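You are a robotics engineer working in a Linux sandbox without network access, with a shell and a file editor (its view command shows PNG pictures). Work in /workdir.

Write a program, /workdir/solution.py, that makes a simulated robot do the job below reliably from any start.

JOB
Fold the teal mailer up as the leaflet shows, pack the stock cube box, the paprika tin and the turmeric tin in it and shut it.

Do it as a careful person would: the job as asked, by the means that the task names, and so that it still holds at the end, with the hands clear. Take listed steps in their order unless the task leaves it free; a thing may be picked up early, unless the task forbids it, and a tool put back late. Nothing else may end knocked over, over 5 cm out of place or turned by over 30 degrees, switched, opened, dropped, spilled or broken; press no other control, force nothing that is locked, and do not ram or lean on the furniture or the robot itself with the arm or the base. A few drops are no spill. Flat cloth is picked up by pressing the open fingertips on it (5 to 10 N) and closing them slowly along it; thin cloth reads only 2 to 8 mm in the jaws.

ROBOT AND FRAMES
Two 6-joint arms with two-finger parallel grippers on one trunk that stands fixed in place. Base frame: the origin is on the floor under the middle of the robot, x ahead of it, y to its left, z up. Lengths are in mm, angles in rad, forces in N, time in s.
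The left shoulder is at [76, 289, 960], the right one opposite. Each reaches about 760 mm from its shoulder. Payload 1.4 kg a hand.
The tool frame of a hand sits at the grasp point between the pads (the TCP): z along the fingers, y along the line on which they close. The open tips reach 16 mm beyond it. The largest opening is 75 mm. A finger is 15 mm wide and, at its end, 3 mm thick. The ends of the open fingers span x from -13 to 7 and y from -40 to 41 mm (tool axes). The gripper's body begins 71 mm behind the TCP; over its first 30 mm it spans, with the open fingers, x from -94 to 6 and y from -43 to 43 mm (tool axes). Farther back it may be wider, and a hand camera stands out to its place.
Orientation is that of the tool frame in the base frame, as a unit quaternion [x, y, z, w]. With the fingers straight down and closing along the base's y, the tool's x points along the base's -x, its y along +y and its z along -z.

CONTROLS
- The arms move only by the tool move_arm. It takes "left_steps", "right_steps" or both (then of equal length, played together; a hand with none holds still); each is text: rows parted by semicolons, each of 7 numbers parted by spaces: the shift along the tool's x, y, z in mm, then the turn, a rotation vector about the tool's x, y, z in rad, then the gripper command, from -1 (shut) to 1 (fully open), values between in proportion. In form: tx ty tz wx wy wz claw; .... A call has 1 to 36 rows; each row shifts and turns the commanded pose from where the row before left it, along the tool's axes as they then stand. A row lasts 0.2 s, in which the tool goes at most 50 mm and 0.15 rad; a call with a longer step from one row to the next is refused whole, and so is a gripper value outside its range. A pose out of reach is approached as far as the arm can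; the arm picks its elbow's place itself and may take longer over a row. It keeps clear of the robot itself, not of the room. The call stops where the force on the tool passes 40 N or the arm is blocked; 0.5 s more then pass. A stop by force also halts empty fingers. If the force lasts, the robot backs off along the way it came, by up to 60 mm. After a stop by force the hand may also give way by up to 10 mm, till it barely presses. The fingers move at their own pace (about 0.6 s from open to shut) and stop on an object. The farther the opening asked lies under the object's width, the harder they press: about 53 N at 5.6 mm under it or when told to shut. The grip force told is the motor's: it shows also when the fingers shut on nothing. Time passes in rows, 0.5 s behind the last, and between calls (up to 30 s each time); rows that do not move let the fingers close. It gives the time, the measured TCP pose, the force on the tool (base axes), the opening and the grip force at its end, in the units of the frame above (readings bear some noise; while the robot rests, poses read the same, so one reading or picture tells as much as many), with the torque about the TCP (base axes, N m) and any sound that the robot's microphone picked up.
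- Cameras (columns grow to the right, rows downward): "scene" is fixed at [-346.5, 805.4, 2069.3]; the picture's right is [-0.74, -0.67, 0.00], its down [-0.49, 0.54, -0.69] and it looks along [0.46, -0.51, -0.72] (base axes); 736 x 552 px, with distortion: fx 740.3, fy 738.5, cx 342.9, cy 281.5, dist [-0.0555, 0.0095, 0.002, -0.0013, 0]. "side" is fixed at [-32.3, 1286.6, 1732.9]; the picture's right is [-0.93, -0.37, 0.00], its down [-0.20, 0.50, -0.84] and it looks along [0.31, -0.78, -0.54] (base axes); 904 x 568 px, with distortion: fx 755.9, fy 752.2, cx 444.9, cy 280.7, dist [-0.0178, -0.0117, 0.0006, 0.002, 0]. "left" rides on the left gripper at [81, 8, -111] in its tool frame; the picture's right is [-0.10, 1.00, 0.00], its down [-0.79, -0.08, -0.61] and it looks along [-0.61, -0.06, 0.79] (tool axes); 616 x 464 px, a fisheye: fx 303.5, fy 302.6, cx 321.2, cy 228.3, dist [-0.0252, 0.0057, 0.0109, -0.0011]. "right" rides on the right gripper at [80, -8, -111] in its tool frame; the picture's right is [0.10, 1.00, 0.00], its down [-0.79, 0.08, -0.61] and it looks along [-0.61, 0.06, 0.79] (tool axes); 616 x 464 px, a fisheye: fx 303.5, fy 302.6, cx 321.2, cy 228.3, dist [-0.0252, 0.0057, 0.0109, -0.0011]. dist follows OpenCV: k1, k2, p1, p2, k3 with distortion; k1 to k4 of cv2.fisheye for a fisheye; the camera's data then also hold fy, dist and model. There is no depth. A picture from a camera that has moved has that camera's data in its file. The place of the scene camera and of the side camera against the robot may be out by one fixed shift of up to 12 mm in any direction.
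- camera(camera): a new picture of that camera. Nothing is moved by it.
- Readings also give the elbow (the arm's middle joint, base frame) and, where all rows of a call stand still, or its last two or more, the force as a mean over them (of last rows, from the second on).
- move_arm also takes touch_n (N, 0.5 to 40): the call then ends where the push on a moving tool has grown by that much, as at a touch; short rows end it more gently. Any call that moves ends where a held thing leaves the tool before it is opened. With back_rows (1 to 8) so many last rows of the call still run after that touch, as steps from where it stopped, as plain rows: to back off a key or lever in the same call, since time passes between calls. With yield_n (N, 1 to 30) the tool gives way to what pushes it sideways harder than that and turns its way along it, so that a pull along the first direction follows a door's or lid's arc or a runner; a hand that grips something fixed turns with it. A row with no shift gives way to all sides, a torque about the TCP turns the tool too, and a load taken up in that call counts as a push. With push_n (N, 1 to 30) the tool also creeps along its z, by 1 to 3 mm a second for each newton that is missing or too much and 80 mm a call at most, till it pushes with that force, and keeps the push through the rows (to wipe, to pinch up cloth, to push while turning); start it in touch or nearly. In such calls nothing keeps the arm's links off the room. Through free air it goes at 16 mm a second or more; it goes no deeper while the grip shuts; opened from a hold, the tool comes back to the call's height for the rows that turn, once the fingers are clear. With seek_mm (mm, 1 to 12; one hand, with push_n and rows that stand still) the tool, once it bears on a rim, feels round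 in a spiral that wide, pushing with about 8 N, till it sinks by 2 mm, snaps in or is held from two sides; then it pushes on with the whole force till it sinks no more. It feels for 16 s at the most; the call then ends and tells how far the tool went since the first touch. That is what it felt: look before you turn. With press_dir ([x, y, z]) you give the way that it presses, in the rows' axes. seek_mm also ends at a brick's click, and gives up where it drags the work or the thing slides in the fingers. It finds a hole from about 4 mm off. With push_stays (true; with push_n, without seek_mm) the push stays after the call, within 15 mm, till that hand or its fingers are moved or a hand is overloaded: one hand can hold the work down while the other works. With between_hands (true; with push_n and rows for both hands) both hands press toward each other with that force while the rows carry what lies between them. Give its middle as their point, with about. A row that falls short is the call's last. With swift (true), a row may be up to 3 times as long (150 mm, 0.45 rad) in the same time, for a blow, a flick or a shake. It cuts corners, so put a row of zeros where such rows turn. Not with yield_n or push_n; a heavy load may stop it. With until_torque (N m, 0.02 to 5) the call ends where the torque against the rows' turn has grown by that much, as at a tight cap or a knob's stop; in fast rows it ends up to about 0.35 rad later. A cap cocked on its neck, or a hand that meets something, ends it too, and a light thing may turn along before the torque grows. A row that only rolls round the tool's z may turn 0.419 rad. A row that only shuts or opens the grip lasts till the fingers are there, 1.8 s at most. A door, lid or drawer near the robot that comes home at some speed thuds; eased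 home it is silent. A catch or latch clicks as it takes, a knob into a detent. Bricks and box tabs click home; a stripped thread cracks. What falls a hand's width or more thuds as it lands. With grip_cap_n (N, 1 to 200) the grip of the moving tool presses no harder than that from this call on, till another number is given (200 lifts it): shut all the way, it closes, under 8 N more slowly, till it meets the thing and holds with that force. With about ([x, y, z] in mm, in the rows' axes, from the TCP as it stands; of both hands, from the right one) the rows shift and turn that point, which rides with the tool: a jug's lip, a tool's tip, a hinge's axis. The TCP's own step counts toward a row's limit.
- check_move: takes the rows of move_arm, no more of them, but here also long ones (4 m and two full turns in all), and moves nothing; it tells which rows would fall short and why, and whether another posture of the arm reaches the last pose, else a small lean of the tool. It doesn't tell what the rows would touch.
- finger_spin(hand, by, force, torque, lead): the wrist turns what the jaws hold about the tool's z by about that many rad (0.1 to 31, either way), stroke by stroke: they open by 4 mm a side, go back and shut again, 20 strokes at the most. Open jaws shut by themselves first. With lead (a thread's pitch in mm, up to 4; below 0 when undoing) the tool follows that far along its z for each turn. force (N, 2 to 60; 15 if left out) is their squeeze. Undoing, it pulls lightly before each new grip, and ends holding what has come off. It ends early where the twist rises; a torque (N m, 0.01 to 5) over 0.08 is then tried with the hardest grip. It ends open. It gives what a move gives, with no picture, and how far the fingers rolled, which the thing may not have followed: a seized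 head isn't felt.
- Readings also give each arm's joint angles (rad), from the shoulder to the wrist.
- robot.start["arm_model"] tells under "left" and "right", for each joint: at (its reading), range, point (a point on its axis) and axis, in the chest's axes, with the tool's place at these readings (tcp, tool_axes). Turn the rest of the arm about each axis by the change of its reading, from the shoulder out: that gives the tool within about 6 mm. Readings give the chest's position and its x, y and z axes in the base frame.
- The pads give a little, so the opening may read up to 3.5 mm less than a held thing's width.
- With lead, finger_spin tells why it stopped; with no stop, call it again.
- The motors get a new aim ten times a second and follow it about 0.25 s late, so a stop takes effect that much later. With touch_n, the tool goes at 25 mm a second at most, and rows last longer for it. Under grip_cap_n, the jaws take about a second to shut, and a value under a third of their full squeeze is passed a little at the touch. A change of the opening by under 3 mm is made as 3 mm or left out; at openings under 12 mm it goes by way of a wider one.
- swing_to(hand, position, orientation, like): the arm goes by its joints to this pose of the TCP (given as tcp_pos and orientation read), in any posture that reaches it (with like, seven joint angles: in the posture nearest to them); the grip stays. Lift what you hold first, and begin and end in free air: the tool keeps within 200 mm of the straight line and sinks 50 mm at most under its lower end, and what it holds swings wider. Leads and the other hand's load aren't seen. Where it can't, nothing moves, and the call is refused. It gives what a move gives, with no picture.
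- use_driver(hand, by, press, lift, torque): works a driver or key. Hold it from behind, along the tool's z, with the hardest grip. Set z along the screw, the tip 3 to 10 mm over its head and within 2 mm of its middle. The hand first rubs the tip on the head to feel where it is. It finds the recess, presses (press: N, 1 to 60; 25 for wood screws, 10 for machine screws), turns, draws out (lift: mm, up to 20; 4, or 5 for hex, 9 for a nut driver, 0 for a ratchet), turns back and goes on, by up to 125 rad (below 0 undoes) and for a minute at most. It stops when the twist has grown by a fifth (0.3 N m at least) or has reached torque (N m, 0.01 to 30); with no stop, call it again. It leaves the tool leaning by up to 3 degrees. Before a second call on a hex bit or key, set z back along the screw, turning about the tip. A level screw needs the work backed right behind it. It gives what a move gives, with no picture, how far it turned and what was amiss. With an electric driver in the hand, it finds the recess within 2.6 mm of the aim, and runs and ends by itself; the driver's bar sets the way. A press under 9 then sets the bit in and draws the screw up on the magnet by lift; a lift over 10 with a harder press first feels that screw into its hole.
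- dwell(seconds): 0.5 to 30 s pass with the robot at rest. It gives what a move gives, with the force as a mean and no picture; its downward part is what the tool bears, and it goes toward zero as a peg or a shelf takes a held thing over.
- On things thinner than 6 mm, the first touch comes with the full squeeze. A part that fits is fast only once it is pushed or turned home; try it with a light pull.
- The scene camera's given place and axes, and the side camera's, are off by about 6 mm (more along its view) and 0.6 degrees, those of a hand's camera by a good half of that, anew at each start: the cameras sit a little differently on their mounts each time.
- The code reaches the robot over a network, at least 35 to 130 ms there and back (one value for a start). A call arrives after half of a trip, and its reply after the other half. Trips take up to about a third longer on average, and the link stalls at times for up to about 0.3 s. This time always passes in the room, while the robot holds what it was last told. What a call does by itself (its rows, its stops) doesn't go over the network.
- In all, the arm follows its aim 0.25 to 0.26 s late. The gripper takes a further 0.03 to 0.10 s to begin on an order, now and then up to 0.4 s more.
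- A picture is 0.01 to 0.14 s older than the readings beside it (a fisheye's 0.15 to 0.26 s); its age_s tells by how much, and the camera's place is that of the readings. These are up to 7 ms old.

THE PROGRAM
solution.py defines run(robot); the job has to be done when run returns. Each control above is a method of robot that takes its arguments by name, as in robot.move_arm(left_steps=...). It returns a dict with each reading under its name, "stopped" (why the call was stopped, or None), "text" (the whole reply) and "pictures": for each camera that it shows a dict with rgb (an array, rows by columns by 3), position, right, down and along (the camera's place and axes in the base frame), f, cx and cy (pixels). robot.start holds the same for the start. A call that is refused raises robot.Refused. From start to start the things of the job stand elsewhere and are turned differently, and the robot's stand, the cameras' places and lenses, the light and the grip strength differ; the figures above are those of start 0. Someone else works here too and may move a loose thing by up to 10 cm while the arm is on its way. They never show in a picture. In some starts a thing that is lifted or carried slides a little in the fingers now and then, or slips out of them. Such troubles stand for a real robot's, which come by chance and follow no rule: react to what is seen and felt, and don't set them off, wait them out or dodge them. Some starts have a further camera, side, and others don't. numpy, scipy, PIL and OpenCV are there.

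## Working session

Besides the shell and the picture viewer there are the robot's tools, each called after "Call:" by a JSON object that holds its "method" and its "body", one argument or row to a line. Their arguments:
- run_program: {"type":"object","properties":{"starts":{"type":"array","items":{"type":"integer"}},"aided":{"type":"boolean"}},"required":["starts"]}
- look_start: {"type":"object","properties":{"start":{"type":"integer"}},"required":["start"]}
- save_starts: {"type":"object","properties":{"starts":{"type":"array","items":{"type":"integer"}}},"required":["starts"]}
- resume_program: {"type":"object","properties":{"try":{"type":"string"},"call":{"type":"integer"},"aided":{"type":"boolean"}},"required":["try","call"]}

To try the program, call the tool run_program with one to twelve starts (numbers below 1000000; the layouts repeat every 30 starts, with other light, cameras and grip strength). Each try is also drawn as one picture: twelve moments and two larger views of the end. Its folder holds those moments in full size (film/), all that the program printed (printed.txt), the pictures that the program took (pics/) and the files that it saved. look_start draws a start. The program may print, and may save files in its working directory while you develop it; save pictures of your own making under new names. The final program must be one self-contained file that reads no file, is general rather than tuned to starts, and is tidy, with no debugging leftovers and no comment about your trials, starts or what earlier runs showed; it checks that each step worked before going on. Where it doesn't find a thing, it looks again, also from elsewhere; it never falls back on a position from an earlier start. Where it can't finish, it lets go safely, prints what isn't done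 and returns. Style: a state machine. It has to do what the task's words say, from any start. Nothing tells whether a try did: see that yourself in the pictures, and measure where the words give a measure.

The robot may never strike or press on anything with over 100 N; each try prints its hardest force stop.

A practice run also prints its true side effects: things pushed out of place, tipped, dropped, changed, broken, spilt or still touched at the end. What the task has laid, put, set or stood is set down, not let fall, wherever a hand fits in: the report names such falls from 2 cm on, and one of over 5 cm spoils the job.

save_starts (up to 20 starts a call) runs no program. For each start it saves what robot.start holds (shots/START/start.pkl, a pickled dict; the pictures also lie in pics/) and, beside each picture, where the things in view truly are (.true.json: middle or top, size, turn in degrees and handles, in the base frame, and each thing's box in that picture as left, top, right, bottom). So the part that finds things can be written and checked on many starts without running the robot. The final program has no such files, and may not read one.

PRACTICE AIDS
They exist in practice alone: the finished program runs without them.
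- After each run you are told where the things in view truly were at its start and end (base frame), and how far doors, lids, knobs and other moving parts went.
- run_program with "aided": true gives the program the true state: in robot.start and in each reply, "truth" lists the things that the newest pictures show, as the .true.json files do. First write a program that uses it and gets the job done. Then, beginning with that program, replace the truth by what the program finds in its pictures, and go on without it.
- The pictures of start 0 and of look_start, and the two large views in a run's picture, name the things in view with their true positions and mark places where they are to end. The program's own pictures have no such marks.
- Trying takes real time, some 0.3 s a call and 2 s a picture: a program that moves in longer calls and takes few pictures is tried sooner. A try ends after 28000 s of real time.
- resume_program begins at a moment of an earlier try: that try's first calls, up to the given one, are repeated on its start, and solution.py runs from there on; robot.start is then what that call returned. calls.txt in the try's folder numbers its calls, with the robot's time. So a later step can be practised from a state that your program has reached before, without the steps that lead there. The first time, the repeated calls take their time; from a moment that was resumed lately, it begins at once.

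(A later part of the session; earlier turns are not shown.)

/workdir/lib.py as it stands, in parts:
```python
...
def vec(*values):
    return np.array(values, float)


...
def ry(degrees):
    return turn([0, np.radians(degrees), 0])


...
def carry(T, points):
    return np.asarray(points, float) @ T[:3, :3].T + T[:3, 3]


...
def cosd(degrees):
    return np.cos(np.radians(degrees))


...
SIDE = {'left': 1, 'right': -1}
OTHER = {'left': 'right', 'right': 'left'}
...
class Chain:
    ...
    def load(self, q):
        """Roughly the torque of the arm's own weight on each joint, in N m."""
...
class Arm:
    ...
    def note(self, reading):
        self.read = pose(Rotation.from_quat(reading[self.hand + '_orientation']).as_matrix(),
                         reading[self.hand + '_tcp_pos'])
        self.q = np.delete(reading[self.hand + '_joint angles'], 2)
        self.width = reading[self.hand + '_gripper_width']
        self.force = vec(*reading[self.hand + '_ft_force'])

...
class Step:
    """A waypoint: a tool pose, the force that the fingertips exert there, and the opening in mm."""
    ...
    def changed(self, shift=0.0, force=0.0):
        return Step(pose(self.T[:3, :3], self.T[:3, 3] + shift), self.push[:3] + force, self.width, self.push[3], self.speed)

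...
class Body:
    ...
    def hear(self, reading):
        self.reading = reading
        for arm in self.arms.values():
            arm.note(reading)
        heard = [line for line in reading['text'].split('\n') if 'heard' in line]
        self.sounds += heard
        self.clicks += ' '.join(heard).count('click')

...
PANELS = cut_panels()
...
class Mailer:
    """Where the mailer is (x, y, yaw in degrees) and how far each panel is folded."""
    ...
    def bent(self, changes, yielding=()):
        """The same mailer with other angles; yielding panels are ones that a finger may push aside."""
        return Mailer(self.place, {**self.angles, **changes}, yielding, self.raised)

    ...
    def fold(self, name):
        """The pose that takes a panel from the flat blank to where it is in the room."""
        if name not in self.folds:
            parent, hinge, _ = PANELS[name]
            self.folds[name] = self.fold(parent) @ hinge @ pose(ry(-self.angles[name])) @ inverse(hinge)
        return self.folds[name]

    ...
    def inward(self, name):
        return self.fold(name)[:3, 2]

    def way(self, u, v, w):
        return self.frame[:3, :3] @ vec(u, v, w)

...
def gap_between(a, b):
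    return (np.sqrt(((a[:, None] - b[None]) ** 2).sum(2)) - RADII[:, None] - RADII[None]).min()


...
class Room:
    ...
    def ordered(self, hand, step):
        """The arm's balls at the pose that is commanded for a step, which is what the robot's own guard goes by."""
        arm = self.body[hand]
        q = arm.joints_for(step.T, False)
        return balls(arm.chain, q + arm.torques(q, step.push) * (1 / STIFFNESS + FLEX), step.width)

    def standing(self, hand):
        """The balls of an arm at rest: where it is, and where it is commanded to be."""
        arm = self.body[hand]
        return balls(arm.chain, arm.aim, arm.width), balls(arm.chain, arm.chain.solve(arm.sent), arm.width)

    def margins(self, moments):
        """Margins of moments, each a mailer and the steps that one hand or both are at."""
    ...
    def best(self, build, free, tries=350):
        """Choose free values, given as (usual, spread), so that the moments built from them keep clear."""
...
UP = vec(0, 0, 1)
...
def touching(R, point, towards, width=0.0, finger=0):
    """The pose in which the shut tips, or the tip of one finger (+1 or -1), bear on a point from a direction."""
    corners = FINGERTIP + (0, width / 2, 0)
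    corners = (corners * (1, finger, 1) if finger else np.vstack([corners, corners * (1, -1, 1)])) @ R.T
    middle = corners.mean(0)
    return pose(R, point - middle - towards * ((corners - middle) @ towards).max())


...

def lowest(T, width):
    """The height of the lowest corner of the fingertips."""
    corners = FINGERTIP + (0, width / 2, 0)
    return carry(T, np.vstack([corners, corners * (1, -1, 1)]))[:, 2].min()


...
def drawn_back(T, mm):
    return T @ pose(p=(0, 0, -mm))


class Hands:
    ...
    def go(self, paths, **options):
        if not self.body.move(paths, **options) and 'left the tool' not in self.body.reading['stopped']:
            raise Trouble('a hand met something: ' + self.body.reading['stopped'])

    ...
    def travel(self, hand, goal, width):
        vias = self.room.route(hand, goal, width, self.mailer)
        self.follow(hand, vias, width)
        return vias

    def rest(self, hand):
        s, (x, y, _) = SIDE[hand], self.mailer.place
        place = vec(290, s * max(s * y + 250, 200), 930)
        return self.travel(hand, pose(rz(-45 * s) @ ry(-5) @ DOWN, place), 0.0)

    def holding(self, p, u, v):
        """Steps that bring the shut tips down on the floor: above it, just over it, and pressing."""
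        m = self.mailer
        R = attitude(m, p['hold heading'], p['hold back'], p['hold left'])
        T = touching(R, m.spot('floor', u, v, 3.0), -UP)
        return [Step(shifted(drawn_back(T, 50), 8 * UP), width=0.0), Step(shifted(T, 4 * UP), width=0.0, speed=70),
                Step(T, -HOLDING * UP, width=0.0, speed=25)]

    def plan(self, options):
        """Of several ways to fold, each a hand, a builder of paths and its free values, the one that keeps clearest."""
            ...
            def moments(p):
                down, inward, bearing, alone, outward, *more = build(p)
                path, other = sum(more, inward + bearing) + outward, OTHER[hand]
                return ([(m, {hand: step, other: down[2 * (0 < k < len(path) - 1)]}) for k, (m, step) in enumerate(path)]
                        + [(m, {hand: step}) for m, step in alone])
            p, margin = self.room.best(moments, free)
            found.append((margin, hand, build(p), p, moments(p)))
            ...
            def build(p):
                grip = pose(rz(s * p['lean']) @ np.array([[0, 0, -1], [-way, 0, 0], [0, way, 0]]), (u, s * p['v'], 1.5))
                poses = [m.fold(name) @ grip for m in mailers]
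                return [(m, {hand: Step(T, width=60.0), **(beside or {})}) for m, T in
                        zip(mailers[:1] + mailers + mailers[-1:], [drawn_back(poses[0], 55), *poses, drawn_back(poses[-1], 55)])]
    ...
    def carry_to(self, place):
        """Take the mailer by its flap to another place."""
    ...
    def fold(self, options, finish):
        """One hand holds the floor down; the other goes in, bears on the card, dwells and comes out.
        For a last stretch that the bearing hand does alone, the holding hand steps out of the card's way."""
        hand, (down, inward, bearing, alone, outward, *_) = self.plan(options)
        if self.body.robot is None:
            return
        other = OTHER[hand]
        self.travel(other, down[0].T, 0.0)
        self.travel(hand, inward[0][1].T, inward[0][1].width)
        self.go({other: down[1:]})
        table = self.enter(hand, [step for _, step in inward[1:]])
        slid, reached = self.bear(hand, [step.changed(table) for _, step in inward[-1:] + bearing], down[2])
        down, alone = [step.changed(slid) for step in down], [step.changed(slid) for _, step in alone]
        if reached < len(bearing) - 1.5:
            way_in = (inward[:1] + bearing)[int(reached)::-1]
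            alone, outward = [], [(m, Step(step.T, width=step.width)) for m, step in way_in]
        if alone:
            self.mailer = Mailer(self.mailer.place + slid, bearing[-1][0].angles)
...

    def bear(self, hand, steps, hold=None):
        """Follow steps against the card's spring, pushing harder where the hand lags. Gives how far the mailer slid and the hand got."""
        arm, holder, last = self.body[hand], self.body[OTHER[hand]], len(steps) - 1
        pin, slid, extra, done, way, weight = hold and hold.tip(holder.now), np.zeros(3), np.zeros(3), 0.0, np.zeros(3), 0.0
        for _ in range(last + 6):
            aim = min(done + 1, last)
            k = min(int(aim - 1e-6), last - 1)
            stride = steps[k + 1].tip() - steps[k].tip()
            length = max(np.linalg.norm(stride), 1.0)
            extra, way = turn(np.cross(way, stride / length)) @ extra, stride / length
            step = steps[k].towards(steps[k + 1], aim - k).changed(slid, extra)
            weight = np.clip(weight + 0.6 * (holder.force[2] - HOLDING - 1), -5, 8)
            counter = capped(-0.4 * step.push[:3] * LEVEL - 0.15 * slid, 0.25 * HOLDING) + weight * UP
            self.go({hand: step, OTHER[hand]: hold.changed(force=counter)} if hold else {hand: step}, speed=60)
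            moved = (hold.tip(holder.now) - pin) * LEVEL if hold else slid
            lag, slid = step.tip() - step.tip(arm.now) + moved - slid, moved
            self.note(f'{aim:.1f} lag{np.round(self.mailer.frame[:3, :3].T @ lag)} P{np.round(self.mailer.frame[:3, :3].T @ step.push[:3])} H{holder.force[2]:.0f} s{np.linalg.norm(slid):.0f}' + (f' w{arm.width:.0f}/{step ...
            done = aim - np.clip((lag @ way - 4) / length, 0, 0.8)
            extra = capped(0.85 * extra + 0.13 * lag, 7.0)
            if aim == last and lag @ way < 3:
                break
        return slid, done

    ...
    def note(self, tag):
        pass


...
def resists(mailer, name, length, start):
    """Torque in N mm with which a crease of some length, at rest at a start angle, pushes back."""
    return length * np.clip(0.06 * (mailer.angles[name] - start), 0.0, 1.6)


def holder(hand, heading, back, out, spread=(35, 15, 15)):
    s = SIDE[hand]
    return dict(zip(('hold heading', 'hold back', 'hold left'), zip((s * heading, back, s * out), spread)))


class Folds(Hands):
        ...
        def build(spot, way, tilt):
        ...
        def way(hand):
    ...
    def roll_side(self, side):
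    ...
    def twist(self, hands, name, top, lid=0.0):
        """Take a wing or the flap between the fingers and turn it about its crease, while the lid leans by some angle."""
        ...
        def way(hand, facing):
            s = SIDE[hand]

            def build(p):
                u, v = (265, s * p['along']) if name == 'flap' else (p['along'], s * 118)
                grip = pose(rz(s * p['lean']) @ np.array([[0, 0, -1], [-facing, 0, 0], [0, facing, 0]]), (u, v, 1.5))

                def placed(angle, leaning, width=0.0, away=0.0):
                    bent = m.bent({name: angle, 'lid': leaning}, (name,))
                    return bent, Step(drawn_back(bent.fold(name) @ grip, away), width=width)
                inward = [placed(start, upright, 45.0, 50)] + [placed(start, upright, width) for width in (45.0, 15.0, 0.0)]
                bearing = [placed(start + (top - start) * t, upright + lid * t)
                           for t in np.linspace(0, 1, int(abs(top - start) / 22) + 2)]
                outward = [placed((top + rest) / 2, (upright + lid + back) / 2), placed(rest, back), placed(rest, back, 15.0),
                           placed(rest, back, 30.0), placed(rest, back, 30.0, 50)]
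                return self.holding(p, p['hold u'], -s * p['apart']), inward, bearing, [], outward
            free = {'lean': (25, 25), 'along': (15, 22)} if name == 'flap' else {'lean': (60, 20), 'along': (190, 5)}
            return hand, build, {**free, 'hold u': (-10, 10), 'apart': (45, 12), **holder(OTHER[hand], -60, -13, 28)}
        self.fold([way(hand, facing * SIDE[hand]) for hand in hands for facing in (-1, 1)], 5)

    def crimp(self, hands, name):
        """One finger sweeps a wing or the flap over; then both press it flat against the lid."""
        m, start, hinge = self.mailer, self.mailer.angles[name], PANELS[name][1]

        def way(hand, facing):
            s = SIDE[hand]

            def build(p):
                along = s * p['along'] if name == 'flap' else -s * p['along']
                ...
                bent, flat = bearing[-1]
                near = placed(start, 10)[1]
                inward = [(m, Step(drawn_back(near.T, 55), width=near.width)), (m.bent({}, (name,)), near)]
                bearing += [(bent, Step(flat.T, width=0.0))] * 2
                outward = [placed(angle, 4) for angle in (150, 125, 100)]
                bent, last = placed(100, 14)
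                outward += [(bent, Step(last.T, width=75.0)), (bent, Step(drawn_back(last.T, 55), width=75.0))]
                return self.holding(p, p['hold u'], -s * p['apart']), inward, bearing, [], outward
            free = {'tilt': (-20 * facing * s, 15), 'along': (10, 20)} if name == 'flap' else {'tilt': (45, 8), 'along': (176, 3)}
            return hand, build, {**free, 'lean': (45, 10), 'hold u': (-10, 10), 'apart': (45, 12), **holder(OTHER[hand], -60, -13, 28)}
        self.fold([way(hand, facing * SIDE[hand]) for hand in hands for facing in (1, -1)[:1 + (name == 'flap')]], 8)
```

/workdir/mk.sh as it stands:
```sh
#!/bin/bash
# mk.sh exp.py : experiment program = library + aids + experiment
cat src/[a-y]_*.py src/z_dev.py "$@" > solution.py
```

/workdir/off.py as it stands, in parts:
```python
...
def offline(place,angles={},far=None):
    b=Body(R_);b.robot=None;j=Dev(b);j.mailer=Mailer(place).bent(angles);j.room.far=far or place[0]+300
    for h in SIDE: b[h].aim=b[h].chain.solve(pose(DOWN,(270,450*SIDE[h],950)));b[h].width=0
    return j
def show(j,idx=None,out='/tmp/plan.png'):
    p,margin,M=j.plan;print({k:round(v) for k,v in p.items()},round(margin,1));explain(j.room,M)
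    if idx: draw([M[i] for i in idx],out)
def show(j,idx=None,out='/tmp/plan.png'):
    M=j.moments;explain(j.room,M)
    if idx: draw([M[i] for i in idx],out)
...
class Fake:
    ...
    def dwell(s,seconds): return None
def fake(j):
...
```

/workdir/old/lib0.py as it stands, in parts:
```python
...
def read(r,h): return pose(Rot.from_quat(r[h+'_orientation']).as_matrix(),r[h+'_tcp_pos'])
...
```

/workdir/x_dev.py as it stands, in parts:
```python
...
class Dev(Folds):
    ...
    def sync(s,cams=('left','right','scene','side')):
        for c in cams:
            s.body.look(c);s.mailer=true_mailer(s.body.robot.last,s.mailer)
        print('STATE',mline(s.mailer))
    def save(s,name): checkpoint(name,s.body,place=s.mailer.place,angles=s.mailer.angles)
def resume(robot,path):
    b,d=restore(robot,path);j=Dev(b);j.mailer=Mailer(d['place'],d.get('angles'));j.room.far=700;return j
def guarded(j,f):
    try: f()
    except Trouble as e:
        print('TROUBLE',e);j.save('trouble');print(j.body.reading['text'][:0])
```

View /tmp/plan.png

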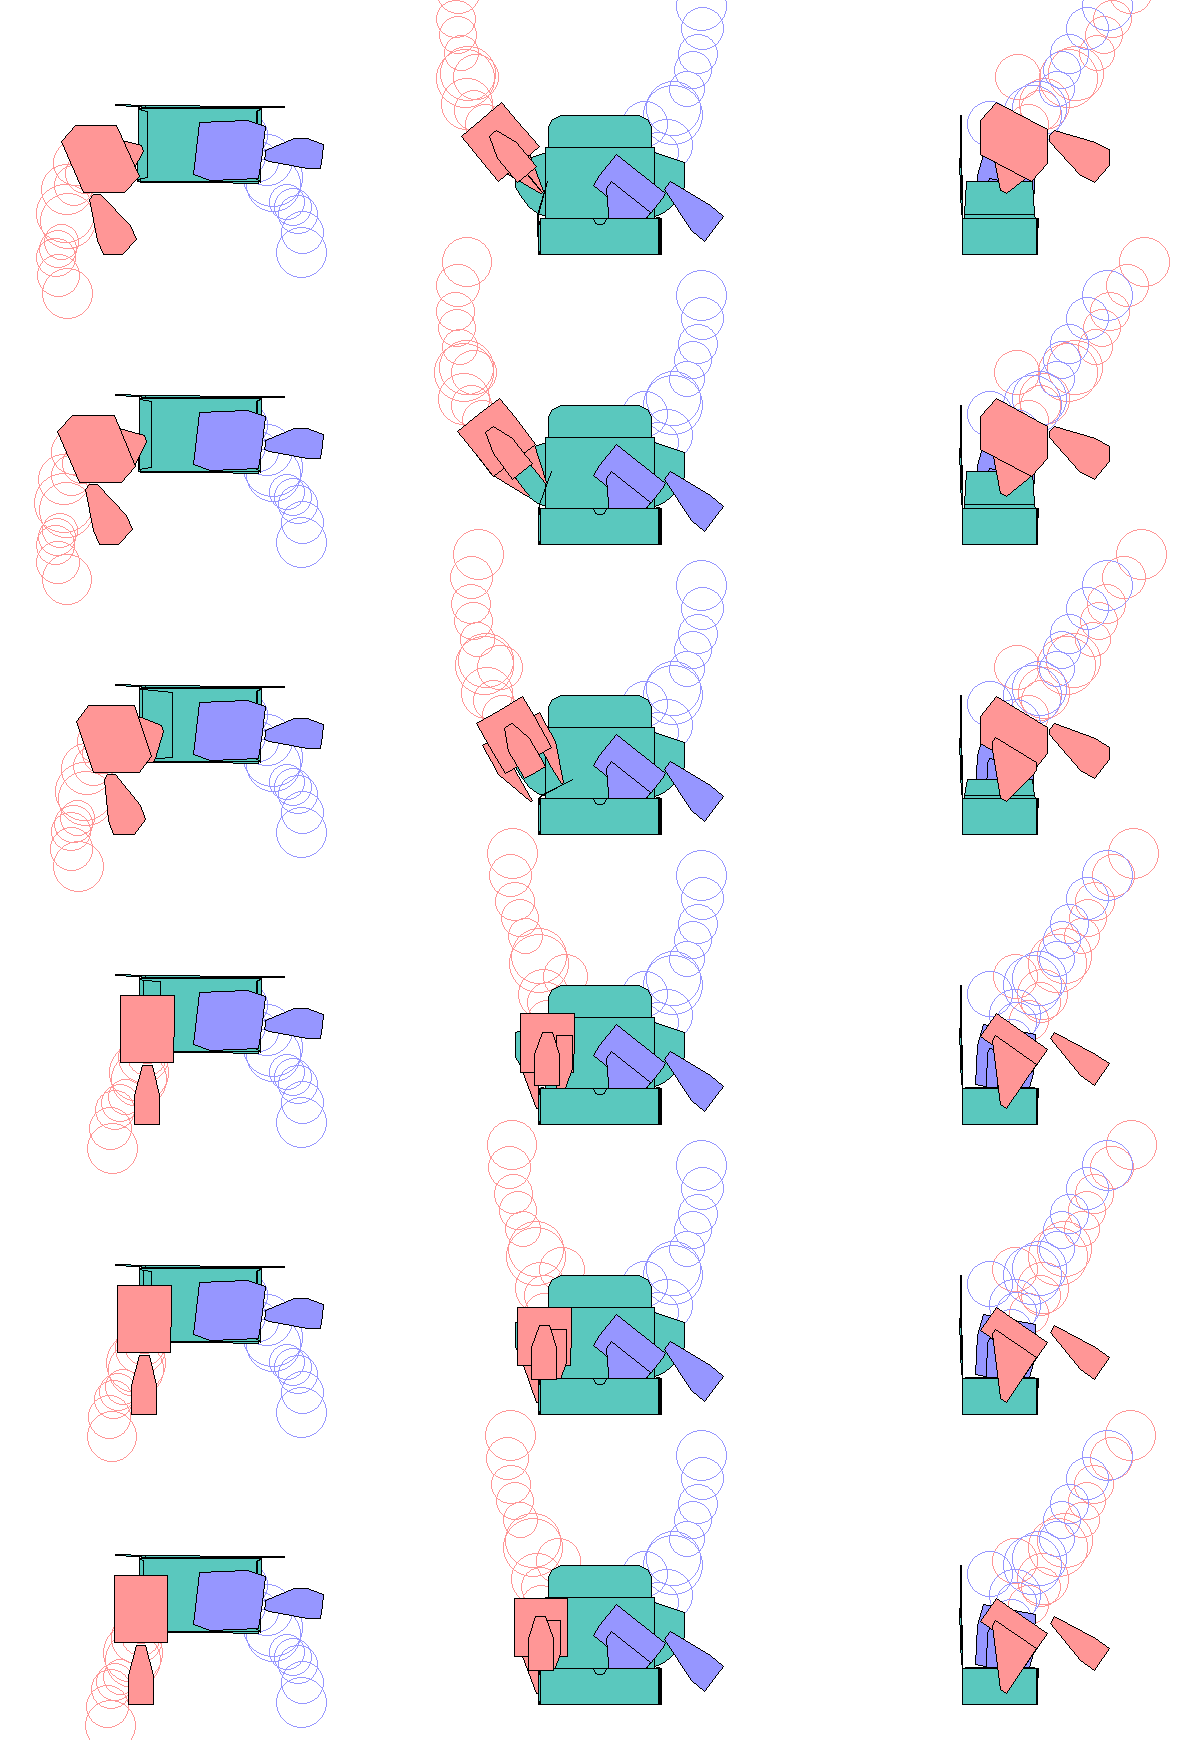

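```bash
cd /workdir && cat > e.py <<'E'
def run(robot):
    j=resume(robot,'074_start11/ck_left.pkl');j.slow=False
    def f():
        j.roll_side('left');j.sync();j.save('left')
        j.crimp(['right'],'right wing');j.sync();j.save('wr')
    guarded(j,f)
E
./mk.sh x_dev.py e.py
```

```text
(no output)
```

Call:
{"method": "resume_program", "body": {
  "try": "074_start11",
  "call": 443,
  "aided": true
}}

```text
start 11: the program ran to its end; ended at 872 s after 17 calls; force stops 0; side effects: none; picture: runs/075_start11/film.png
truly, at the start (base frame, mm): teal mailer middle [364.0, 84.0, 741.0], turned -96.0 degrees; stock cube box middle [683.0, -249.0, 762.0], turned -71.0 degrees; teal mailer inside top [368.0, 84.0, 743.0], turned -96.0 degrees; paprika tin middle [603.0, -277.0, 762.0], turned -71.0 degrees; turmeric tin middle [523.0, -305.0, 762.0], turned -71.0 degrees; teal mailer front wall middle [277.0, 93.0, 741.0], turned to 0.0 degrees (shut 90.0, open 0.0); teal mailer right front ear middle [265.0, -27.0, 741.0], turned to -0.0 degrees (shut 90.0, open 0.0); teal mailer right outer wall middle [351.0, -43.0, 741.0], turned to -0.0 degrees (shut 90.0, open 0.0); teal mailer right wall top middle [347.0, -75.0, 741.0], turned to 0.0 degrees (shut 90.0, open 0.0); teal mailer right inner wall middle [344.0, -107.0, 741.0], turned to 0.0 degrees (shut 90.0, open 0.0); teal mailer left front ear middle [290.0, 214.0, 741.0], turned to -0.0 degrees (shut 90.0, open 0.0); teal mailer back wall middle [452.0, 75.0, 741.0], turned to -0.0 degrees (shut 90.0, open 0.0); teal mailer right back ear middle [437.0, -45.0, 741.0], turned to 0.0 degrees (shut 90.0, open 0.0); teal mailer left outer wall middle [377.0, 211.0, 741.0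], turned to -0.0 degrees (shut 90.0, open 0.0); teal mailer left wall top middle [381.0, 243.0, 741.0], turned to 0.0 degrees (shut 90.0, open 0.0); teal mailer left back ear middle [463.0, 195.0, 741.0], turned to 0.0 degrees (shut 90.0, open 0.0)
truly, at the end (base frame, mm): teal mailer middle [429.0, 17.0, 741.0], turned -95.0 degrees; stock cube box middle [683.0, -249.0, 762.0], turned -71.0 degrees; teal mailer inside top [433.0, 17.0, 743.0], turned -95.0 degrees; paprika tin middle [603.0, -277.0, 762.0], turned -71.0 degrees; turmeric tin middle [523.0, -305.0, 762.0], turned -71.0 degrees; teal mailer right wall top middle [421.0, -77.0, 800.0], turned to 81.1 degrees (shut 90.0, open 0.0); teal mailer left front ear middle [405.0, 115.0, 769.0], turned to 89.5 degrees (shut 90.0, open 0.0); teal mailer right inner wall middle [422.0, -74.0, 772.0], turned to 98.1 degrees (shut 90.0, open 0.0); teal mailer right outer wall middle [421.0, -81.0, 771.0], turned to 89.6 degrees (shut 90.0, open 0.0); teal mailer left outer wall middle [438.0, 116.0, 771.0], turned to 89.5 degrees (shut 90.0, open 0.0); teal mailer left wall top middle [438.0, 112.0, 800.0], turned to 84.9 degrees (shut 90.0, open 0.0); teal mailer left inner wall middle [437.0, 109.0, 772.0], turned to 94.4 degrees (shut 90.0, open 0.0); teal mailer right back ear middle [454.0, -80.0, 770.0], turned to 89.5 degrees (shut 90.0, open 0.0); teal mailer left back ear middle [471.0, 109.0, 770.0], turned to 89.5 degrees (shut 90.0, open 0.0); teal mailer front wall middle [371.0, 22.0, 770.0], turned to 90.7 degrees (shut 90.0, open 0.0); teal mailer right lid wing middle [482.0, -96.0, 858.0], turned to 0.1 degrees (shut 90.0, open 0.0)
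truly, parts that move: teal mailer front wall turns from 90 (shut) to 0 (open) degrees: 0 at the start, 0 to 91.3 on the way, 90.7 at the end; teal mailer right front ear turns from 90 (shut) to 0 (open) degrees: -0 at the start, -0 to 89.5 on the way, 89.5 at the end; teal mailer right outer wall turns from 90 (shut) to 0 (open) degrees: -0 at the start, -0 to 89.6 on the way, 89.6 at the end; teal mailer right wall top turns from 90 (shut) to 0 (open) degrees: 0 at the start, 0 to 81.1 on the way, 81.1 at the end; teal mailer right inner wall turns from 90 (shut) to 0 (open) degrees: 0 at the start, 0 to 99 on the way, 98.1 at the end; teal mailer left front ear turns from 90 (shut) to 0 (open) degrees: -0 at the start, -0 to 93.1 on the way, 89.5 at the end; teal mailer back wall turns from 90 (shut) to 0 (open) degrees: -0 at the start, -0 to 89.3 on the way, 89.3 at the end; teal mailer right back ear turns from 90 (shut) to 0 (open) degrees: 0 at the start, 0 to 89.5 on the way, 89.5 at the end
  plan left -1.5 lean=43 low tilt=-4 tilt=-23 u=2 hold u=-12 apart=42 hold heading=79 hold back=-13 hold left=-36 M(428,16,-4) F=91 B=89 eRF=90 oL=90 oR=90 tL=80 tR=80 iL=99 iR=99 
  1.0 lag[2 1 -0] P[0 0 0] H17 s1 M(429,16,-4) eLF=90 eLB=90 tR=81 iR=98 
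  squeezed w8.8 tL=81 
  rocked 7 w10.1 M(429,16,742,-4) tL=82 iL=98 
  rocked 13 w13.7 M(429,16,-4) tL=83 iL=97 
  rocked 19 w17.4 M(429,15,-4) tL=84 iL=96 
  rocked 25 w21.0 
  held 
STATE (429.3,14.9,-4.4) F=91 B=89 lid=-1 flap=1 eLF=90 eRF=90 eLB=90 eRB=90 oL=90 oR=90 tL=85 tR=81 iL=94 iR=98 wL=-3
CHECKPOINT left call 459
  plan right -0.9 tilt=50 along=172 lean=18 hold u=-25 apart=79 hold heading=4 hold back=-19 hold left=54 eRB=90 tL=85 iL=94 wL=-3 
TROUBLE the right hand cannot reach [ 516. -162.  908.]
CHECKPOINT trouble call 460
```

```bash
cd /workdir && cat >> off.py <<'E'
def cma(f,n,sigma=.6,evals=1500,seed=0,x0=None):
    rng=np.random.default_rng(seed);lam=4+int(3*np.log(n))+4;mu=lam//2;w=np.log(mu+.5)-np.log(np.arange(1,mu+1));w/=w.sum();me=1/(w**2).sum()
    cc=(4+me/n)/(n+4+2*me/n);cs=(me+2)/(n+me+5);c1=2/((n+1.3)**2+me);cm=min(1-c1,2*(me-2+1/me)/((n+2)**2+me));ds=1+cs
    x=np.zeros(n) if x0 is None else x0.copy();C=np.eye(n);pc=np.zeros(n);ps=np.zeros(n);best=(f(x),x)
    for g in range(evals//lam):
        D,B=np.linalg.eigh(C);D=np.sqrt(D);Z=rng.normal(size=(lam,n));Y=(Z*D)@B.T;F=[f(x+sigma*y) for y in Y];i=np.argsort(F)[:mu]
        if F[i[0]]<best[0]: best=(F[i[0]],x+sigma*Y[i[0]])
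        y=w@Y[i];x=x+sigma*y;ps=(1-cs)*ps+np.sqrt(cs*(2-cs)*me)*(B@(w@Z[i]));pc=(1-cc)*pc+np.sqrt(cc*(2-cc)*me)*y
        C=(1-c1-cm)*C+c1*np.outer(pc,pc)+cm*(Y[i].T*w)@Y[i];sigma*=np.exp(cs/ds*(np.linalg.norm(ps)/np.sqrt(n)-1))
    return best
def moments_of(hand,paths):
    down,inward,bearing,alone,outward,*more=paths;path=sum(more,inward+bearing)+outward
    return [(m,{hand:st,OTHER[hand]:down[2*(0<k<len(path)-1)]}) for k,(m,st) in enumerate(path)]+[(m,{hand:st}) for m,st in alone]
def tune(op,angles,place,loose=(0,0,0),option=0,evals=1200,seed=0,start={},far=None,quiet=False,wide=1.5):
    j=offline(place,angles,far or 700);got=[];j.fold=lambda options,*a,**k:got.__setitem__(slice(None),options);op(j)
    free={k:(start.get(k,a),b*wide) for k,(a,b) in got[option][2].items()};u,sp=np.array(list(free.values()),float).T
    def M(x):
        j.mailer=Mailer(vec(*place)+x[-3:]*loose).bent(angles);op(j);hand,build,_=got[option];p=dict(zip(free,u+sp*x[:-3]));return moments_of(hand,build(p)),p
    def f(x):
        t=np.maximum(0,15-j.room.margins(M(x)[0]))/7;return (t**2).sum()/4+t.max()**3+.1*(x**2).sum()+(x**4).sum()/8
    c,x=cma(f,len(u)+3,evals=evals,seed=seed);j.moments,p=M(x);g=j.room.margins(j.moments)
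    print(got[option][0],np.round(j.mailer.place),f'cost {c:.1f} margin {g.min():.1f}',{k:round(v) for k,v in p.items()},flush=True)
    if not quiet:
        N='joint trunk easel table card goods'.split();worst={}
        for i,(m,steps) in enumerate(j.moments):
            for n,v in zip([f'{h[0]}:{n}' for h in SIDE if h in steps for n in N]+['arms'],j.room.margins([(m,steps)])):
                if v<worst.get(n,(10,))[0]: worst[n]=(v,i)
        print('    ',' '.join(f'{n}={v:.0f}@{i}' for n,(v,i) in worst.items()))
    return j
WALLS={'front':85,'back':86};EARS={**WALLS,**{f'{h} {e} ear':86 for h in SIDE for e in('front','back')}}
def rolled(h): return {h+' outer':90,h+' top':80,h+' inner':100,h+' front ear':90,h+' back ear':90}
BOX={'front':90,'back':89,**rolled('left'),**rolled('right')}
E
cat > /tmp/t.py <<'E'
exec(open('off.py').read())
k=int(sys.argv[1])
t=time.time()
if k==0:
    tune(lambda j:j.crimp(['right'],'right wing'),BOX,(410,0,0),(20,50,20),start={'hold heading':-10,'hold left':45,'apart':70,'lean':25})
    tune(lambda j:j.crimp(['right'],'right wing'),BOX,(410,0,0),(20,50,20),start={'hold heading':-70,'lean':25})
else:
    for o in (0,1): tune(lambda j:j.crimp(SIDE,'flap'),{**BOX,'flap':75,'left wing':100,'right wing':100},(410,0,0),(20,50,20),option=o)
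print(time.time()-t)
E
export OMP_NUM_THREADS=1 OPENBLAS_NUM_THREADS=1; python3 /tmp/t.py 0 > /tmp/o0 & python3 /tmp/t.py 1 > /tmp/o1; wait; cat /tmp/o0 /tmp/o1
```

```text
right [388.  15.   6.] cost 10.2 margin 7.6 {'tilt': 47, 'along': 168, 'lean': 9, 'hold u': -2, 'apart': 41, 'hold heading': 1, 'hold back': -33, 'hold left': -5}
     l:card=8@4
right [425. -38.  -2.] cost 18.3 margin 3.5 {'tilt': 45, 'along': 177, 'lean': 3, 'hold u': -12, 'apart': 42, 'hold heading': -90, 'hold back': -17, 'hold left': 0}
     l:card=4@1 r:joint=9@19
70.32328414916992
left [387.  73.  14.] cost 17.2 margin 5.8 {'tilt': -50, 'along': 84, 'lean': 23, 'hold u': 11, 'apart': 19, 'hold heading': 92, 'hold back': -16, 'hold left': -17}
     r:card=6@3
left [417. -36.  30.] cost 6.5 margin 8.1 {'tilt': 42, 'along': 37, 'lean': 50, 'hold u': -22, 'apart': 37, 'hold heading': 94, 'hold back': -6, 'hold left': -11}
     r:card=8@1
56.55439281463623
```

```bash
cd /workdir && python3 - <<'E'
s=open('src/h_folds.py').read()
s=s.replace("""            free = {'tilt': (-20 * facing * s, 15), 'along': (10, 20)} if name == 'flap' else {'tilt': (45, 8), 'along': (176, 3)}
            return hand, build, {**free, 'lean': (45, 10), 'hold u': (-10, 10), 'apart': (45, 12), **holder(OTHER[hand], -60, -13, 28)}
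        self.fold([way(hand, facing * SIDE[hand]) for hand in hands for facing in (1, -1)[:1 + (name == 'flap')]], 8)""",
"""            free = ({'tilt': (42, 15), 'along': (40, 15), 'lean': (45, 10)} if name == 'flap' else
                    {'tilt': (47, 8), 'along': (172, 3), 'lean': (12, 6)})
            return hand, build, {**free, 'hold u': (-4, 10), 'apart': (42, 12), **holder(OTHER[hand], 0, -33, 5)}
        self.fold([way(hand, SIDE[hand] * (-1 if name == 'flap' else 1)) for hand in hands], 8)""")
open('src/h_folds.py','w').write(s)
E
cat src/[a-y]_*.py > lib.py
cat > e.py <<'E'
def run(robot):
    j=resume(robot,'075_start11/ck_left.pkl');j.slow=False
    def f():
        j.carry_to(vec(388,10,0));j.sync();j.save('moved')
        j.crimp(['right'],'right wing');j.sync();j.save('wr')
    guarded(j,f)
E
./mk.sh x_dev.py e.py
cat > /tmp/t.py <<'E'
exec(open('off.py').read())
d=pickle.load(open('runs/075_start11/ck_left.pkl','rb'))
j=offline(d['place'],d['angles'],700);fake(j)
for h in SIDE: j.body[h].__dict__.update(d['arms'][h])
j.carry_to(vec(388,10,0))
j.crimp(['right'],'right wing');show(j)
j.crimp(['left'],'left wing');show(j)
j.twist(SIDE,'flap',130,-35);show(j)
j.crimp(SIDE,'flap');show(j)
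E
python3 /tmp/t.py 2>&1 | cut -c1-150 | awk '!/^ +[0-9]+ [rl]:card=[3-7]$/'
```

```text
   plan grip left 6.1 [36. 48.]
   plan right 7.8 tilt=46 along=170 lean=12 hold u=-2 apart=37 hold heading=1 hold back=-34 hold left=-4
   4 l:card=8
   plan left 8.9 tilt=45 along=173 lean=9 hold u=0 apart=31 hold heading=-3 hold back=-36 hold left=10
   GUARD -66 ['right']
   GUARD -68 ['left']
   plan left 2.1 lean=63 along=79 hold u=-13 apart=36 hold heading=52 hold back=-13 hold left=-13
   5 r:card=8
   6 r:card=8
   7 r:card=8
   8 l:card=7 r:card=8
   9 l:card=4 r:card=8
   10 l:joint=3 l:card=2 r:card=8
   11 l:card=6 r:card=8
   12 r:card=8
   13 l:card=7 r:card=8
   14 l:card=6 r:card=8
   plan right -0.5 tilt=87 along=69 lean=36 hold u=-1 apart=35 hold heading=-11 hold back=-25 hold left=-3
   GUARD -46 ['left']
Traceback (most recent call last):
  File "/tmp/t.py", line 9, in <module>
    j.crimp(SIDE,'flap');show(j)
    ~~~~~~~^^^^^^^^^^^^^
  File "<string>", line 1408, in crimp
  File "<string>", line 978, in fold
  File "<string>", line 894, in travel
  File "<string>", line 12, in follow
  File "<string>", line 890, in follow
  File "<string>", line 886, in go
  File "<string>", line 443, in move
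Trouble: the right hand cannot reach [ 482. -130.  930.]
```

Call:
{"method": "resume_program", "body": {
  "try": "075_start11",
  "call": 459,
  "aided": true
}}

```text
start 11: the program ran to its end; ended at 933 s after 36 calls; force stops 0; side effects: none; picture: runs/076_start11/film.png
truly, at the start (base frame, mm): teal mailer middle [364.0, 84.0, 741.0], turned -96.0 degrees; stock cube box middle [683.0, -249.0, 762.0], turned -71.0 degrees; teal mailer inside top [368.0, 84.0, 743.0], turned -96.0 degrees; paprika tin middle [603.0, -277.0, 762.0], turned -71.0 degrees; turmeric tin middle [523.0, -305.0, 762.0], turned -71.0 degrees; teal mailer front wall middle [277.0, 93.0, 741.0], turned to 0.0 degrees (shut 90.0, open 0.0); teal mailer right front ear middle [265.0, -27.0, 741.0], turned to -0.0 degrees (shut 90.0, open 0.0); teal mailer right outer wall middle [351.0, -43.0, 741.0], turned to -0.0 degrees (shut 90.0, open 0.0); teal mailer right wall top middle [347.0, -75.0, 741.0], turned to 0.0 degrees (shut 90.0, open 0.0); teal mailer right inner wall middle [344.0, -107.0, 741.0], turned to 0.0 degrees (shut 90.0, open 0.0); teal mailer left front ear middle [290.0, 214.0, 741.0], turned to -0.0 degrees (shut 90.0, open 0.0); teal mailer back wall middle [452.0, 75.0, 741.0], turned to -0.0 degrees (shut 90.0, open 0.0); teal mailer right back ear middle [437.0, -45.0, 741.0], turned to 0.0 degrees (shut 90.0, open 0.0); teal mailer left outer wall middle [377.0, 211.0, 741.0], turned to -0.0 degrees (shut 90.0, open 0.0); teal mailer left wall top middle [381.0, 243.0, 741.0], turned to 0.0 degrees (shut 90.0, open 0.0); teal mailer left back ear middle [463.0, 195.0, 741.0], turned to 0.0 degrees (shut 90.0, open 0.0)
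truly, at the end (base frame, mm): teal mailer middle [392.0, 12.0, 741.0], turned -91.0 degrees; stock cube box middle [683.0, -249.0, 762.0], turned -71.0 degrees; teal mailer inside top [396.0, 12.0, 743.0], turned -91.0 degrees; paprika tin middle [603.0, -277.0, 762.0], turned -71.0 degrees; turmeric tin middle [523.0, -305.0, 762.0], turned -71.0 degrees; teal mailer front wall middle [333.0, 13.0, 770.0], turned to 90.6 degrees (shut 90.0, open 0.0); teal mailer right lid wing middle [431.0, -70.0, 858.0], turned to 103.1 degrees (shut 90.0, open 0.0); teal mailer left wall top middle [393.0, 107.0, 800.0], turned to 84.9 degrees (shut 90.0, open 0.0); teal mailer left inner wall middle [393.0, 104.0, 772.0], turned to 94.3 degrees (shut 90.0, open 0.0); teal mailer left outer wall middle [393.0, 111.0, 771.0], turned to 89.5 degrees (shut 90.0, open 0.0); teal mailer left back ear middle [426.0, 107.0, 769.0], turned to 89.5 degrees (shut 90.0, open 0.0); teal mailer back wall middle [451.0, 12.0, 771.0], turned to 89.6 degrees (shut 90.0, open 0.0); teal mailer lid middle [452.0, 12.0, 857.0], turned to -0.4 degrees (shut 90.0, open 0.0); teal mailer right wall top middle [391.0, -83.0, 800.0], turned to 81.0 degrees (shut 90.0, open 0.0); teal mailer right inner wall middle [391.0, -79.0, 772.0], turned to 98.3 degrees (shut 90.0, open 0.0); teal mailer right outer wall middle [391.0, -86.0, 771.0], turned to 89.6 degrees (shut 90.0, open 0.0)
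truly, parts that move: teal mailer front wall turns from 90 (shut) to 0 (open) degrees: 0 at the start, 0 to 91.2 on the way, 90.6 at the end; teal mailer right front ear turns from 90 (shut) to 0 (open) degrees: -0 at the start, -0 to 89.5 on the way, 89.5 at the end; teal mailer right outer wall turns from 90 (shut) to 0 (open) degrees: -0 at the start, -0 to 89.6 on the way, 89.6 at the end; teal mailer right wall top turns from 90 (shut) to 0 (open) degrees: 0 at the start, 0 to 81.1 on the way, 81 at the end; teal mailer right inner wall turns from 90 (shut) to 0 (open) degrees: 0 at the start, 0 to 98.7 on the way, 98.3 at the end; teal mailer left front ear turns from 90 (shut) to 0 (open) degrees: -0 at the start, -0 to 89.5 on the way, 89.5 at the end; teal mailer back wall turns from 90 (shut) to 0 (open) degrees: -0 at the start, -0 to 91.3 on the way, 89.6 at the end; teal mailer right back ear turns from 90 (shut) to 0 (open) degrees: 0 at the start, 0 to 89.5 on the way, 89.5 at the end
  plan grip left 6.1 [36 48] M(429,15,-4) F=91 eLB=90 eRB=90 oL=90 oR=90 tL=85 tR=81 iL=94 iR=98 wL=-3 
  took w2.3 M(430,15,742,-5) B=89 
  carried M(393,13,748,0,t1) 
STATE (391.4,12.3,-0.2) F=91 B=89 eLF=90 eRF=90 eLB=90 eRB=90 oL=90 oR=90 tL=85 tR=81 iL=94 iR=98 wL=-3
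CHECKPOINT moved call 468
  plan right 7.9 tilt=46 along=168 lean=10 hold u=-4 apart=28 hold heading=0 hold back=-34 hold left=-1 M(391,12,-1) eRF=90 
  1.0 lag[4 4 7] P[0 0 0] H16 s0 w26/25 M(392,12,-1) eLF=90 
  2.0 lag[-2 2 3] P[-2 1 0] H14 s1 w33/34 B=91 lid=4 wR=11 
  3.0 lag[3 -1 2] P[-3 3 0] H15 s2 w40/41 wR=36 
  4.0 lag[5 -2 1] P[-2 3 1] H14 s1 w44/45 wR=54 
  5.0 lag[0 0 1] P[-1 3 1] H15 s2 w44/46 wR=62 
  6.0 lag[-3 2 1] P[0 3 1] H16 s2 w44/45 wR=70 
  7.0 lag[3 1 1] P[0 4 1] H15 s2 w42/41 wR=98 
  8.0 lag[5 -2 2] P[0 4 1] H15 s2 w34/34 B=90 wR=118 
  9.0 lag[2 3 1] P[1 3 1] H14 s1 w24/26 wR=135 
  10.0 lag[2 4 1] P[1 2 1] H15 s1 w17/18 wR=151 
  11.0 lag[1 5 1] P[1 1 1] H16 s0 w9/9 M(392,12,0) lid=-2 wR=168 
  12.0 lag[2 6 1] P[1 0 1] H15 s1 w6/0 wR=172 
  13.0 lag[1 5 1] P[1 1 1] H15 s1 
  13.0 lag[2 6 2] P[1 1 1] H16 s1 
  held M(392,12,-1) 
STATE (392.0,12.4,-0.6) F=91 B=90 eLF=90 eRF=90 eLB=90 eRB=90 oL=90 oR=90 tL=85 tR=81 iL=94 iR=98 wL=-3 wR=103
CHECKPOINT wr call 495
```

```bash
cd /workdir && python3 - <<'E'
s=open('src/g_hands.py').read()
s=s.replace("""    def rest(self, hand):""","""    def arrive(self, goals):
        \"\"\"Take both hands to their steps, first the one whose place is free.\"\"\"
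        def free(hand):
            return gap_between(self.room.ordered(hand, goals[hand]), self.room.standing(OTHER[hand])[1])
        first = max(goals, key=lambda hand: min(free(hand), 40))
        if free(first) < 14:
            self.rest(OTHER[first])
        for hand in (first, OTHER[first]):
            self.travel(hand, goals[hand].T, goals[hand].width)

    def rest(self, hand):""")
s=s.replace("""        self.travel(other, down[0].T, 0.0)
        self.travel(hand, inward[0][1].T, inward[0][1].width)
""","""        self.arrive({other: down[0], hand: inward[0][1]})
""")
open('src/g_hands.py','w').write(s)
E
cat src/[a-y]_*.py > lib.py
cat > /tmp/t.py <<'E'
exec(open('off.py').read())
k=int(sys.argv[1])
W={**BOX,'left wing':103,'right wing':103}
H={'hold heading':0,'hold back':-33,'hold left':0}
if k==0:
    for o in (0,1): tune(lambda j:j.twist(SIDE,'flap',130,-35),W,(400,0,0),(15,40,15),option=o,evals=900)
    for o in (0,1): tune(lambda j:j.twist(SIDE,'flap',130,-20),W,(400,0,0),(15,40,15),option=o,evals=900,start=H|{'lean':60,'along':65})
else:
    for t in (42,70): tune(lambda j:j.crimp(SIDE,'flap'),{**W,'flap':75,'lid':-10},(400,0,0),(15,40,15),start={'tilt':t},evals=900)
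    for t in (42,70): tune(lambda j:j.crimp(SIDE,'flap'),{**W,'flap':75,'lid':10},(400,0,0),(15,40,15),start={'tilt':t,'lean':25},evals=900)
E
export OMP_NUM_THREADS=1 OPENBLAS_NUM_THREADS=1; python3 /tmp/t.py 0 > /tmp/o0 & python3 /tmp/t.py 1 > /tmp/o1; wait; cat /tmp/o0 /tmp/o1
```

```text
left [393. -59.  29.] cost 20.7 margin 7.3 {'lean': 32, 'along': 2, 'hold u': -55, 'apart': 25, 'hold heading': 94, 'hold back': -45, 'hold left': -29}
     r:card=7@1 l:joint=9@10
left [417. -11.  -6.] cost 9.2 margin 8.0 {'lean': 56, 'along': 86, 'hold u': -16, 'apart': 24, 'hold heading': 61, 'hold back': -10, 'hold left': -14}
     r:card=8@1 l:card=9@10
left [422. -77.  -2.] cost 5.1 margin 10.8 {'lean': 88, 'along': 91, 'hold u': -4, 'apart': 17, 'hold heading': -3, 'hold back': -29, 'hold left': 2}
     
left [397. -57. -10.] cost 3.4 margin 11.3 {'lean': 79, 'along': 97, 'hold u': -12, 'apart': 13, 'hold heading': 1, 'hold back': -24, 'hold left': -3}
     
left [394. -53.  25.] cost 8.6 margin 9.2 {'tilt': 34, 'along': 46, 'lean': 24, 'hold u': -19, 'apart': 39, 'hold heading': 100, 'hold back': 0, 'hold left': -11}
     r:card=9@0
left [387. -34.  32.] cost 9.0 margin 7.8 {'tilt': 45, 'along': 23, 'lean': 42, 'hold u': -14, 'apart': 17, 'hold heading': 18, 'hold back': -21, 'hold left': -11}
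     r:card=8@0
left [419.  26.  27.] cost 23.9 margin 8.3 {'tilt': 29, 'along': 18, 'lean': 22, 'hold u': -53, 'apart': 52, 'hold heading': -93, 'hold back': -50, 'hold left': 17}
     r:card=8@1
left [410.  21.  20.] cost 26.8 margin 6.5 {'tilt': 48, 'along': 11, 'lean': 20, 'hold u': -54, 'apart': 57, 'hold heading': 92, 'hold back': -45, 'hold left': -12}
     r:card=6@1
```

```bash
cd /workdir && python3 - <<'E'
s=open('src/g_hands.py').read()
s=s.replace("""                path, other = sum(more, inward + bearing) + outward, OTHER[hand]
""","""                path, other = sum(more, inward + bearing) + outward, OTHER[hand]
                if not down:
                    return [(m, {hand: step}) for m, step in path]
""")
s=s.replace("""    def bear(self, hand, steps, hold=None):""","""    def fold_alone(self, options, seconds):
        \"\"\"One hand goes in, bears on the card, dwells and comes out; the mailer's own footing takes the load.\"\"\"
        if self.body.robot is not None:
            self.rest(OTHER[options[0][0]])
        hand, (_, inward, bearing, _, outward) = self.plan(options)
        if self.body.robot is None:
            return
        self.travel(hand, inward[0][1].T, inward[0][1].width)
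        self.go({hand: [step for _, step in inward[1:]]}, speed=60)
        self.bear(hand, [step for _, step in inward[-1:] + bearing])
        self.body.hear(self.body.robot.dwell(seconds=seconds))
        self.note('held')
        self.go({hand: [step for _, step in outward]}, speed=60)
        self.mailer = outward[-1][0].bent({})

    def bear(self, hand, steps, hold=None):""")
s=s.replace("""def lowest(T, width):""","""def astride(mailer, name, r, along, lean, tilt, facing, gap, push=(0, 0, 0)):
    \"\"\"The step that has one fingertip on a folding panel, r from its crease, and the other a gap behind its parent.\"\"\"
    parent, hinge, _ = PANELS[name]
    F, point = mailer.fold(parent) @ hinge, carry(mailer.fold(name) @ hinge, (r, along, -1.5))
    R = F[:3, :3] @ ry(lean) @ np.array([[0, 0, -1], [-facing, 0, 0], [0, facing, 0]]) @ ry(-tilt)
    width = np.clip(((point - F[:3, 3]) @ F[:3, 2] + 1.5 + gap) / cosd(lean), 0, 75)
    return Step(touching(R, point, mailer.inward(name), width, facing), push, width, facing * width / 2)


def lowest(T, width):""")
open('src/g_hands.py','w').write(s)
s=open('src/h_folds.py').read()
a=s.index("    def crimp(")
s=s[:a]+'''    def crimp_wing(self, side):
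        """One finger sweeps a wing over; then both press it flat against the lid."""
        m, name, s = self.mailer, f'{side} wing', SIDE[side]
        start = m.angles[name]

        def build(p):
            def placed(angle, off=0.0, spare=0.0):
                bent = m.bent({name: angle, 'lid': m.angles['lid'] + np.interp(angle - start, (0, 20, 90), (0, 5, 0))}, (name, 'lid'))
                push = (off == 0) * resists(bent, name, 103, start) / 38 * (bent.inward(name) + bent.inward('lid') * max(0, -cosd(angle)))
                step = astride(bent, name, np.interp(angle, (30, 80, 130), (41, 36, 34)), -s * p['along'],
                               p['lean'] * np.interp(angle, (60, 150), (1, 0)), p['tilt'], s,
                               spare + np.interp(angle, (0, 60, 100, 130), (25, 12, 4, 0)), push)
                return bent, step.changed(-off * bent.inward(name))
            bearing = [placed(angle) for angle in np.linspace(start, 170, int((170 - start) / 20) + 2)]
            bent, flat = bearing[-1]
            near, clear = placed(start, 10, 6)[1], placed(105, 10, 15)
            inward = [(m, Step(drawn_back(near.T, 55), width=near.width)), (m.bent({}, (name,)), near)]
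            outward = [placed(140, 2, 4), clear, (clear[0], Step(drawn_back(clear[1].T, 55), width=clear[1].width))]
            return self.holding(p, p['hold u'], -s * p['apart']), inward, bearing + [(bent, Step(flat.T, width=0.0))], [], outward
        self.fold([(side, build, {'tilt': (47, 8), 'along': (172, 3), 'lean': (12, 6), 'hold u': (-4, 10), 'apart': (35, 12),
                                  **holder(OTHER[side], 0, -33, 3)})], 8)

    def over_flap(self, hand, rows, seconds):
        """With the fingers astride the crease between lid and flap, go through rows of
        lid angle, flap angle, the finger's distance from the crease, lean, gap behind the lid and push down."""
        m, s = self.mailer, SIDE[hand]

        def build(p):
            path = []
            for lid, flap, r, lean, gap, down in rows:
                bent = m.bent({'lid': lid, 'flap': flap}, ('flap', 'lid'))
                path.append((bent, astride(bent, 'flap', r, s * p['along'], lean + p['lean'] * (flap < 150), p['tilt'], -s, gap, -down * UP)))
            (_, near), (bent, last) = path[0], path[-1]
            inward = [(m, Step(drawn_back(near.T, 50), width=near.width)), (m, near.changed(-8 * m.inward('flap')))]
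            outward = [(bent, Step(drawn_back(last.T, mm), width=min(75, last.width + 10))) for mm in (10, 50)]
            return None, inward, path[1:-1], [], path[-1:] + outward
        self.fold_alone([(hand, build, {'tilt': (25, 15), 'along': (15, 15), 'lean': (0, 4)})], seconds)

    def crimp_flap(self, hand):
        lid, flap = self.mailer.angles['lid'], self.mailer.angles['flap']
        self.over_flap(hand, [(lid, flap, 40, 20, 16, 0), (lid, flap, 40, 20, 6, 0), (lid + 8, (flap + 105) / 2, 40, 20, 0, 4), (lid + 10, 105, 38, 18, 0, 5),
                              (lid + 10, 125, 36, 12, 0, 5), (lid + 8, 145, 34, 5, 0, 4), (lid + 5, 162, 34, 0, 0, 2), (lid + 5, 180, 34, 0, -3, 0), (lid + 5, 180, 34, 0, -3, 0),
                              (lid + 2, 104, 38, 10, 5, 0)], 8)

    def shut(self, hand):
        lid, flap = self.mailer.angles['lid'], self.mailer.angles['flap']
        self.over_flap(hand, [(lid, flap, 38, 20, 16, 0), (lid, flap + 5, 38, 20, 3, 1), (15, 118, 35, 25, 0, 4), (30, 120, 32, 33, 0, 5), (45, 120, 30, 42, 0, 5),
                              (57, 120, 27, 51, 0, 5), (65, 116, 24, 58, 0, 5), (71, 112, 22, 63, 0, 5), (71, 112, 22, 63, 0, 5)], 1)
'''
s=s.replace("""free = {'lean': (25, 25), 'along': (15, 22)} if name == 'flap' else {'lean': (60, 20), 'along': (190, 5)}
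            return hand, build, {**free, 'hold u': (-10, 10), 'apart': (45, 12), **holder(OTHER[hand], -60, -13, 28)}
        self.fold([way(hand, facing * SIDE[hand]) for hand in hands for facing in (-1, 1)], 5)""","""free = ({'lean': (75, 12), 'along': (76, 2), 'apart': (15, 12), **holder(OTHER[hand], 0, -27, 3)} if name == 'flap' else
                    {'lean': (45, 20), 'along': (190, 5), 'apart': (40, 12), **holder(OTHER[hand], -60, -13, 20)})
            return hand, build, {**free, 'hold u': (-10, 10)}
        self.fold([way(hand, facing * SIDE[hand]) for hand in hands for facing in (1, -1)], 5)""")
open('src/h_folds.py','w').write(s)
s=open('off.py').read()
s=s.replace("    return [(m,{hand:st,OTHER","    if not down: return [(m,{hand:st}) for m,st in path]\n    return [(m,{hand:st,OTHER").replace("j.fold=lambda options,*a,**k:got.__setitem__","j.fold=j.fold_alone=lambda options,*a,**k:got.__setitem__")
open('off.py','w').write(s)
E
cat src/[a-y]_*.py > lib.py
cat > /tmp/t.py <<'E'
exec(open('off.py').read())
d=pickle.load(open('runs/076_start11/ck_wr.pkl','rb'))
j=offline(d['place'],d['angles'],700);fake(j)
for h in SIDE: j.body[h].__dict__.update(d['arms'][h])
j.crimp_wing('left');show(j)
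j.twist(SIDE,'flap',130,-20);show(j)
j.crimp_flap('left');show(j,[0,2,5,8])
j.shut('left');show(j,[1,4,8],'/tmp/plan2.png')
E
python3 /tmp/t.py 2>&1 | cut -c1-150 | awk '!/^ +[0-9]+ [rl]:card=[3-7]$/'
```

```text
   plan left 9.2 tilt=47 along=173 lean=12 hold u=-4 apart=27 hold heading=5 hold back=-27 hold left=3
   plan right -0.6 lean=90 along=75 apart=25 hold heading=-2 hold back=-31 hold left=-5 hold u=0
Traceback (most recent call last):
  File "/tmp/t.py", line 6, in <module>
    j.twist(SIDE,'flap',130,-20);show(j)
    ~~~~~~~^^^^^^^^^^^^^^^^^^^^^
  File "<string>", line 1406, in twist
  File "<string>", line 1001, in fold
  File "<string>", line 1055, in bear
  File "<string>", line 895, in go
  File "<string>", line 443, in move
Trouble: the right hand cannot reach [460. -63. 896.]
```

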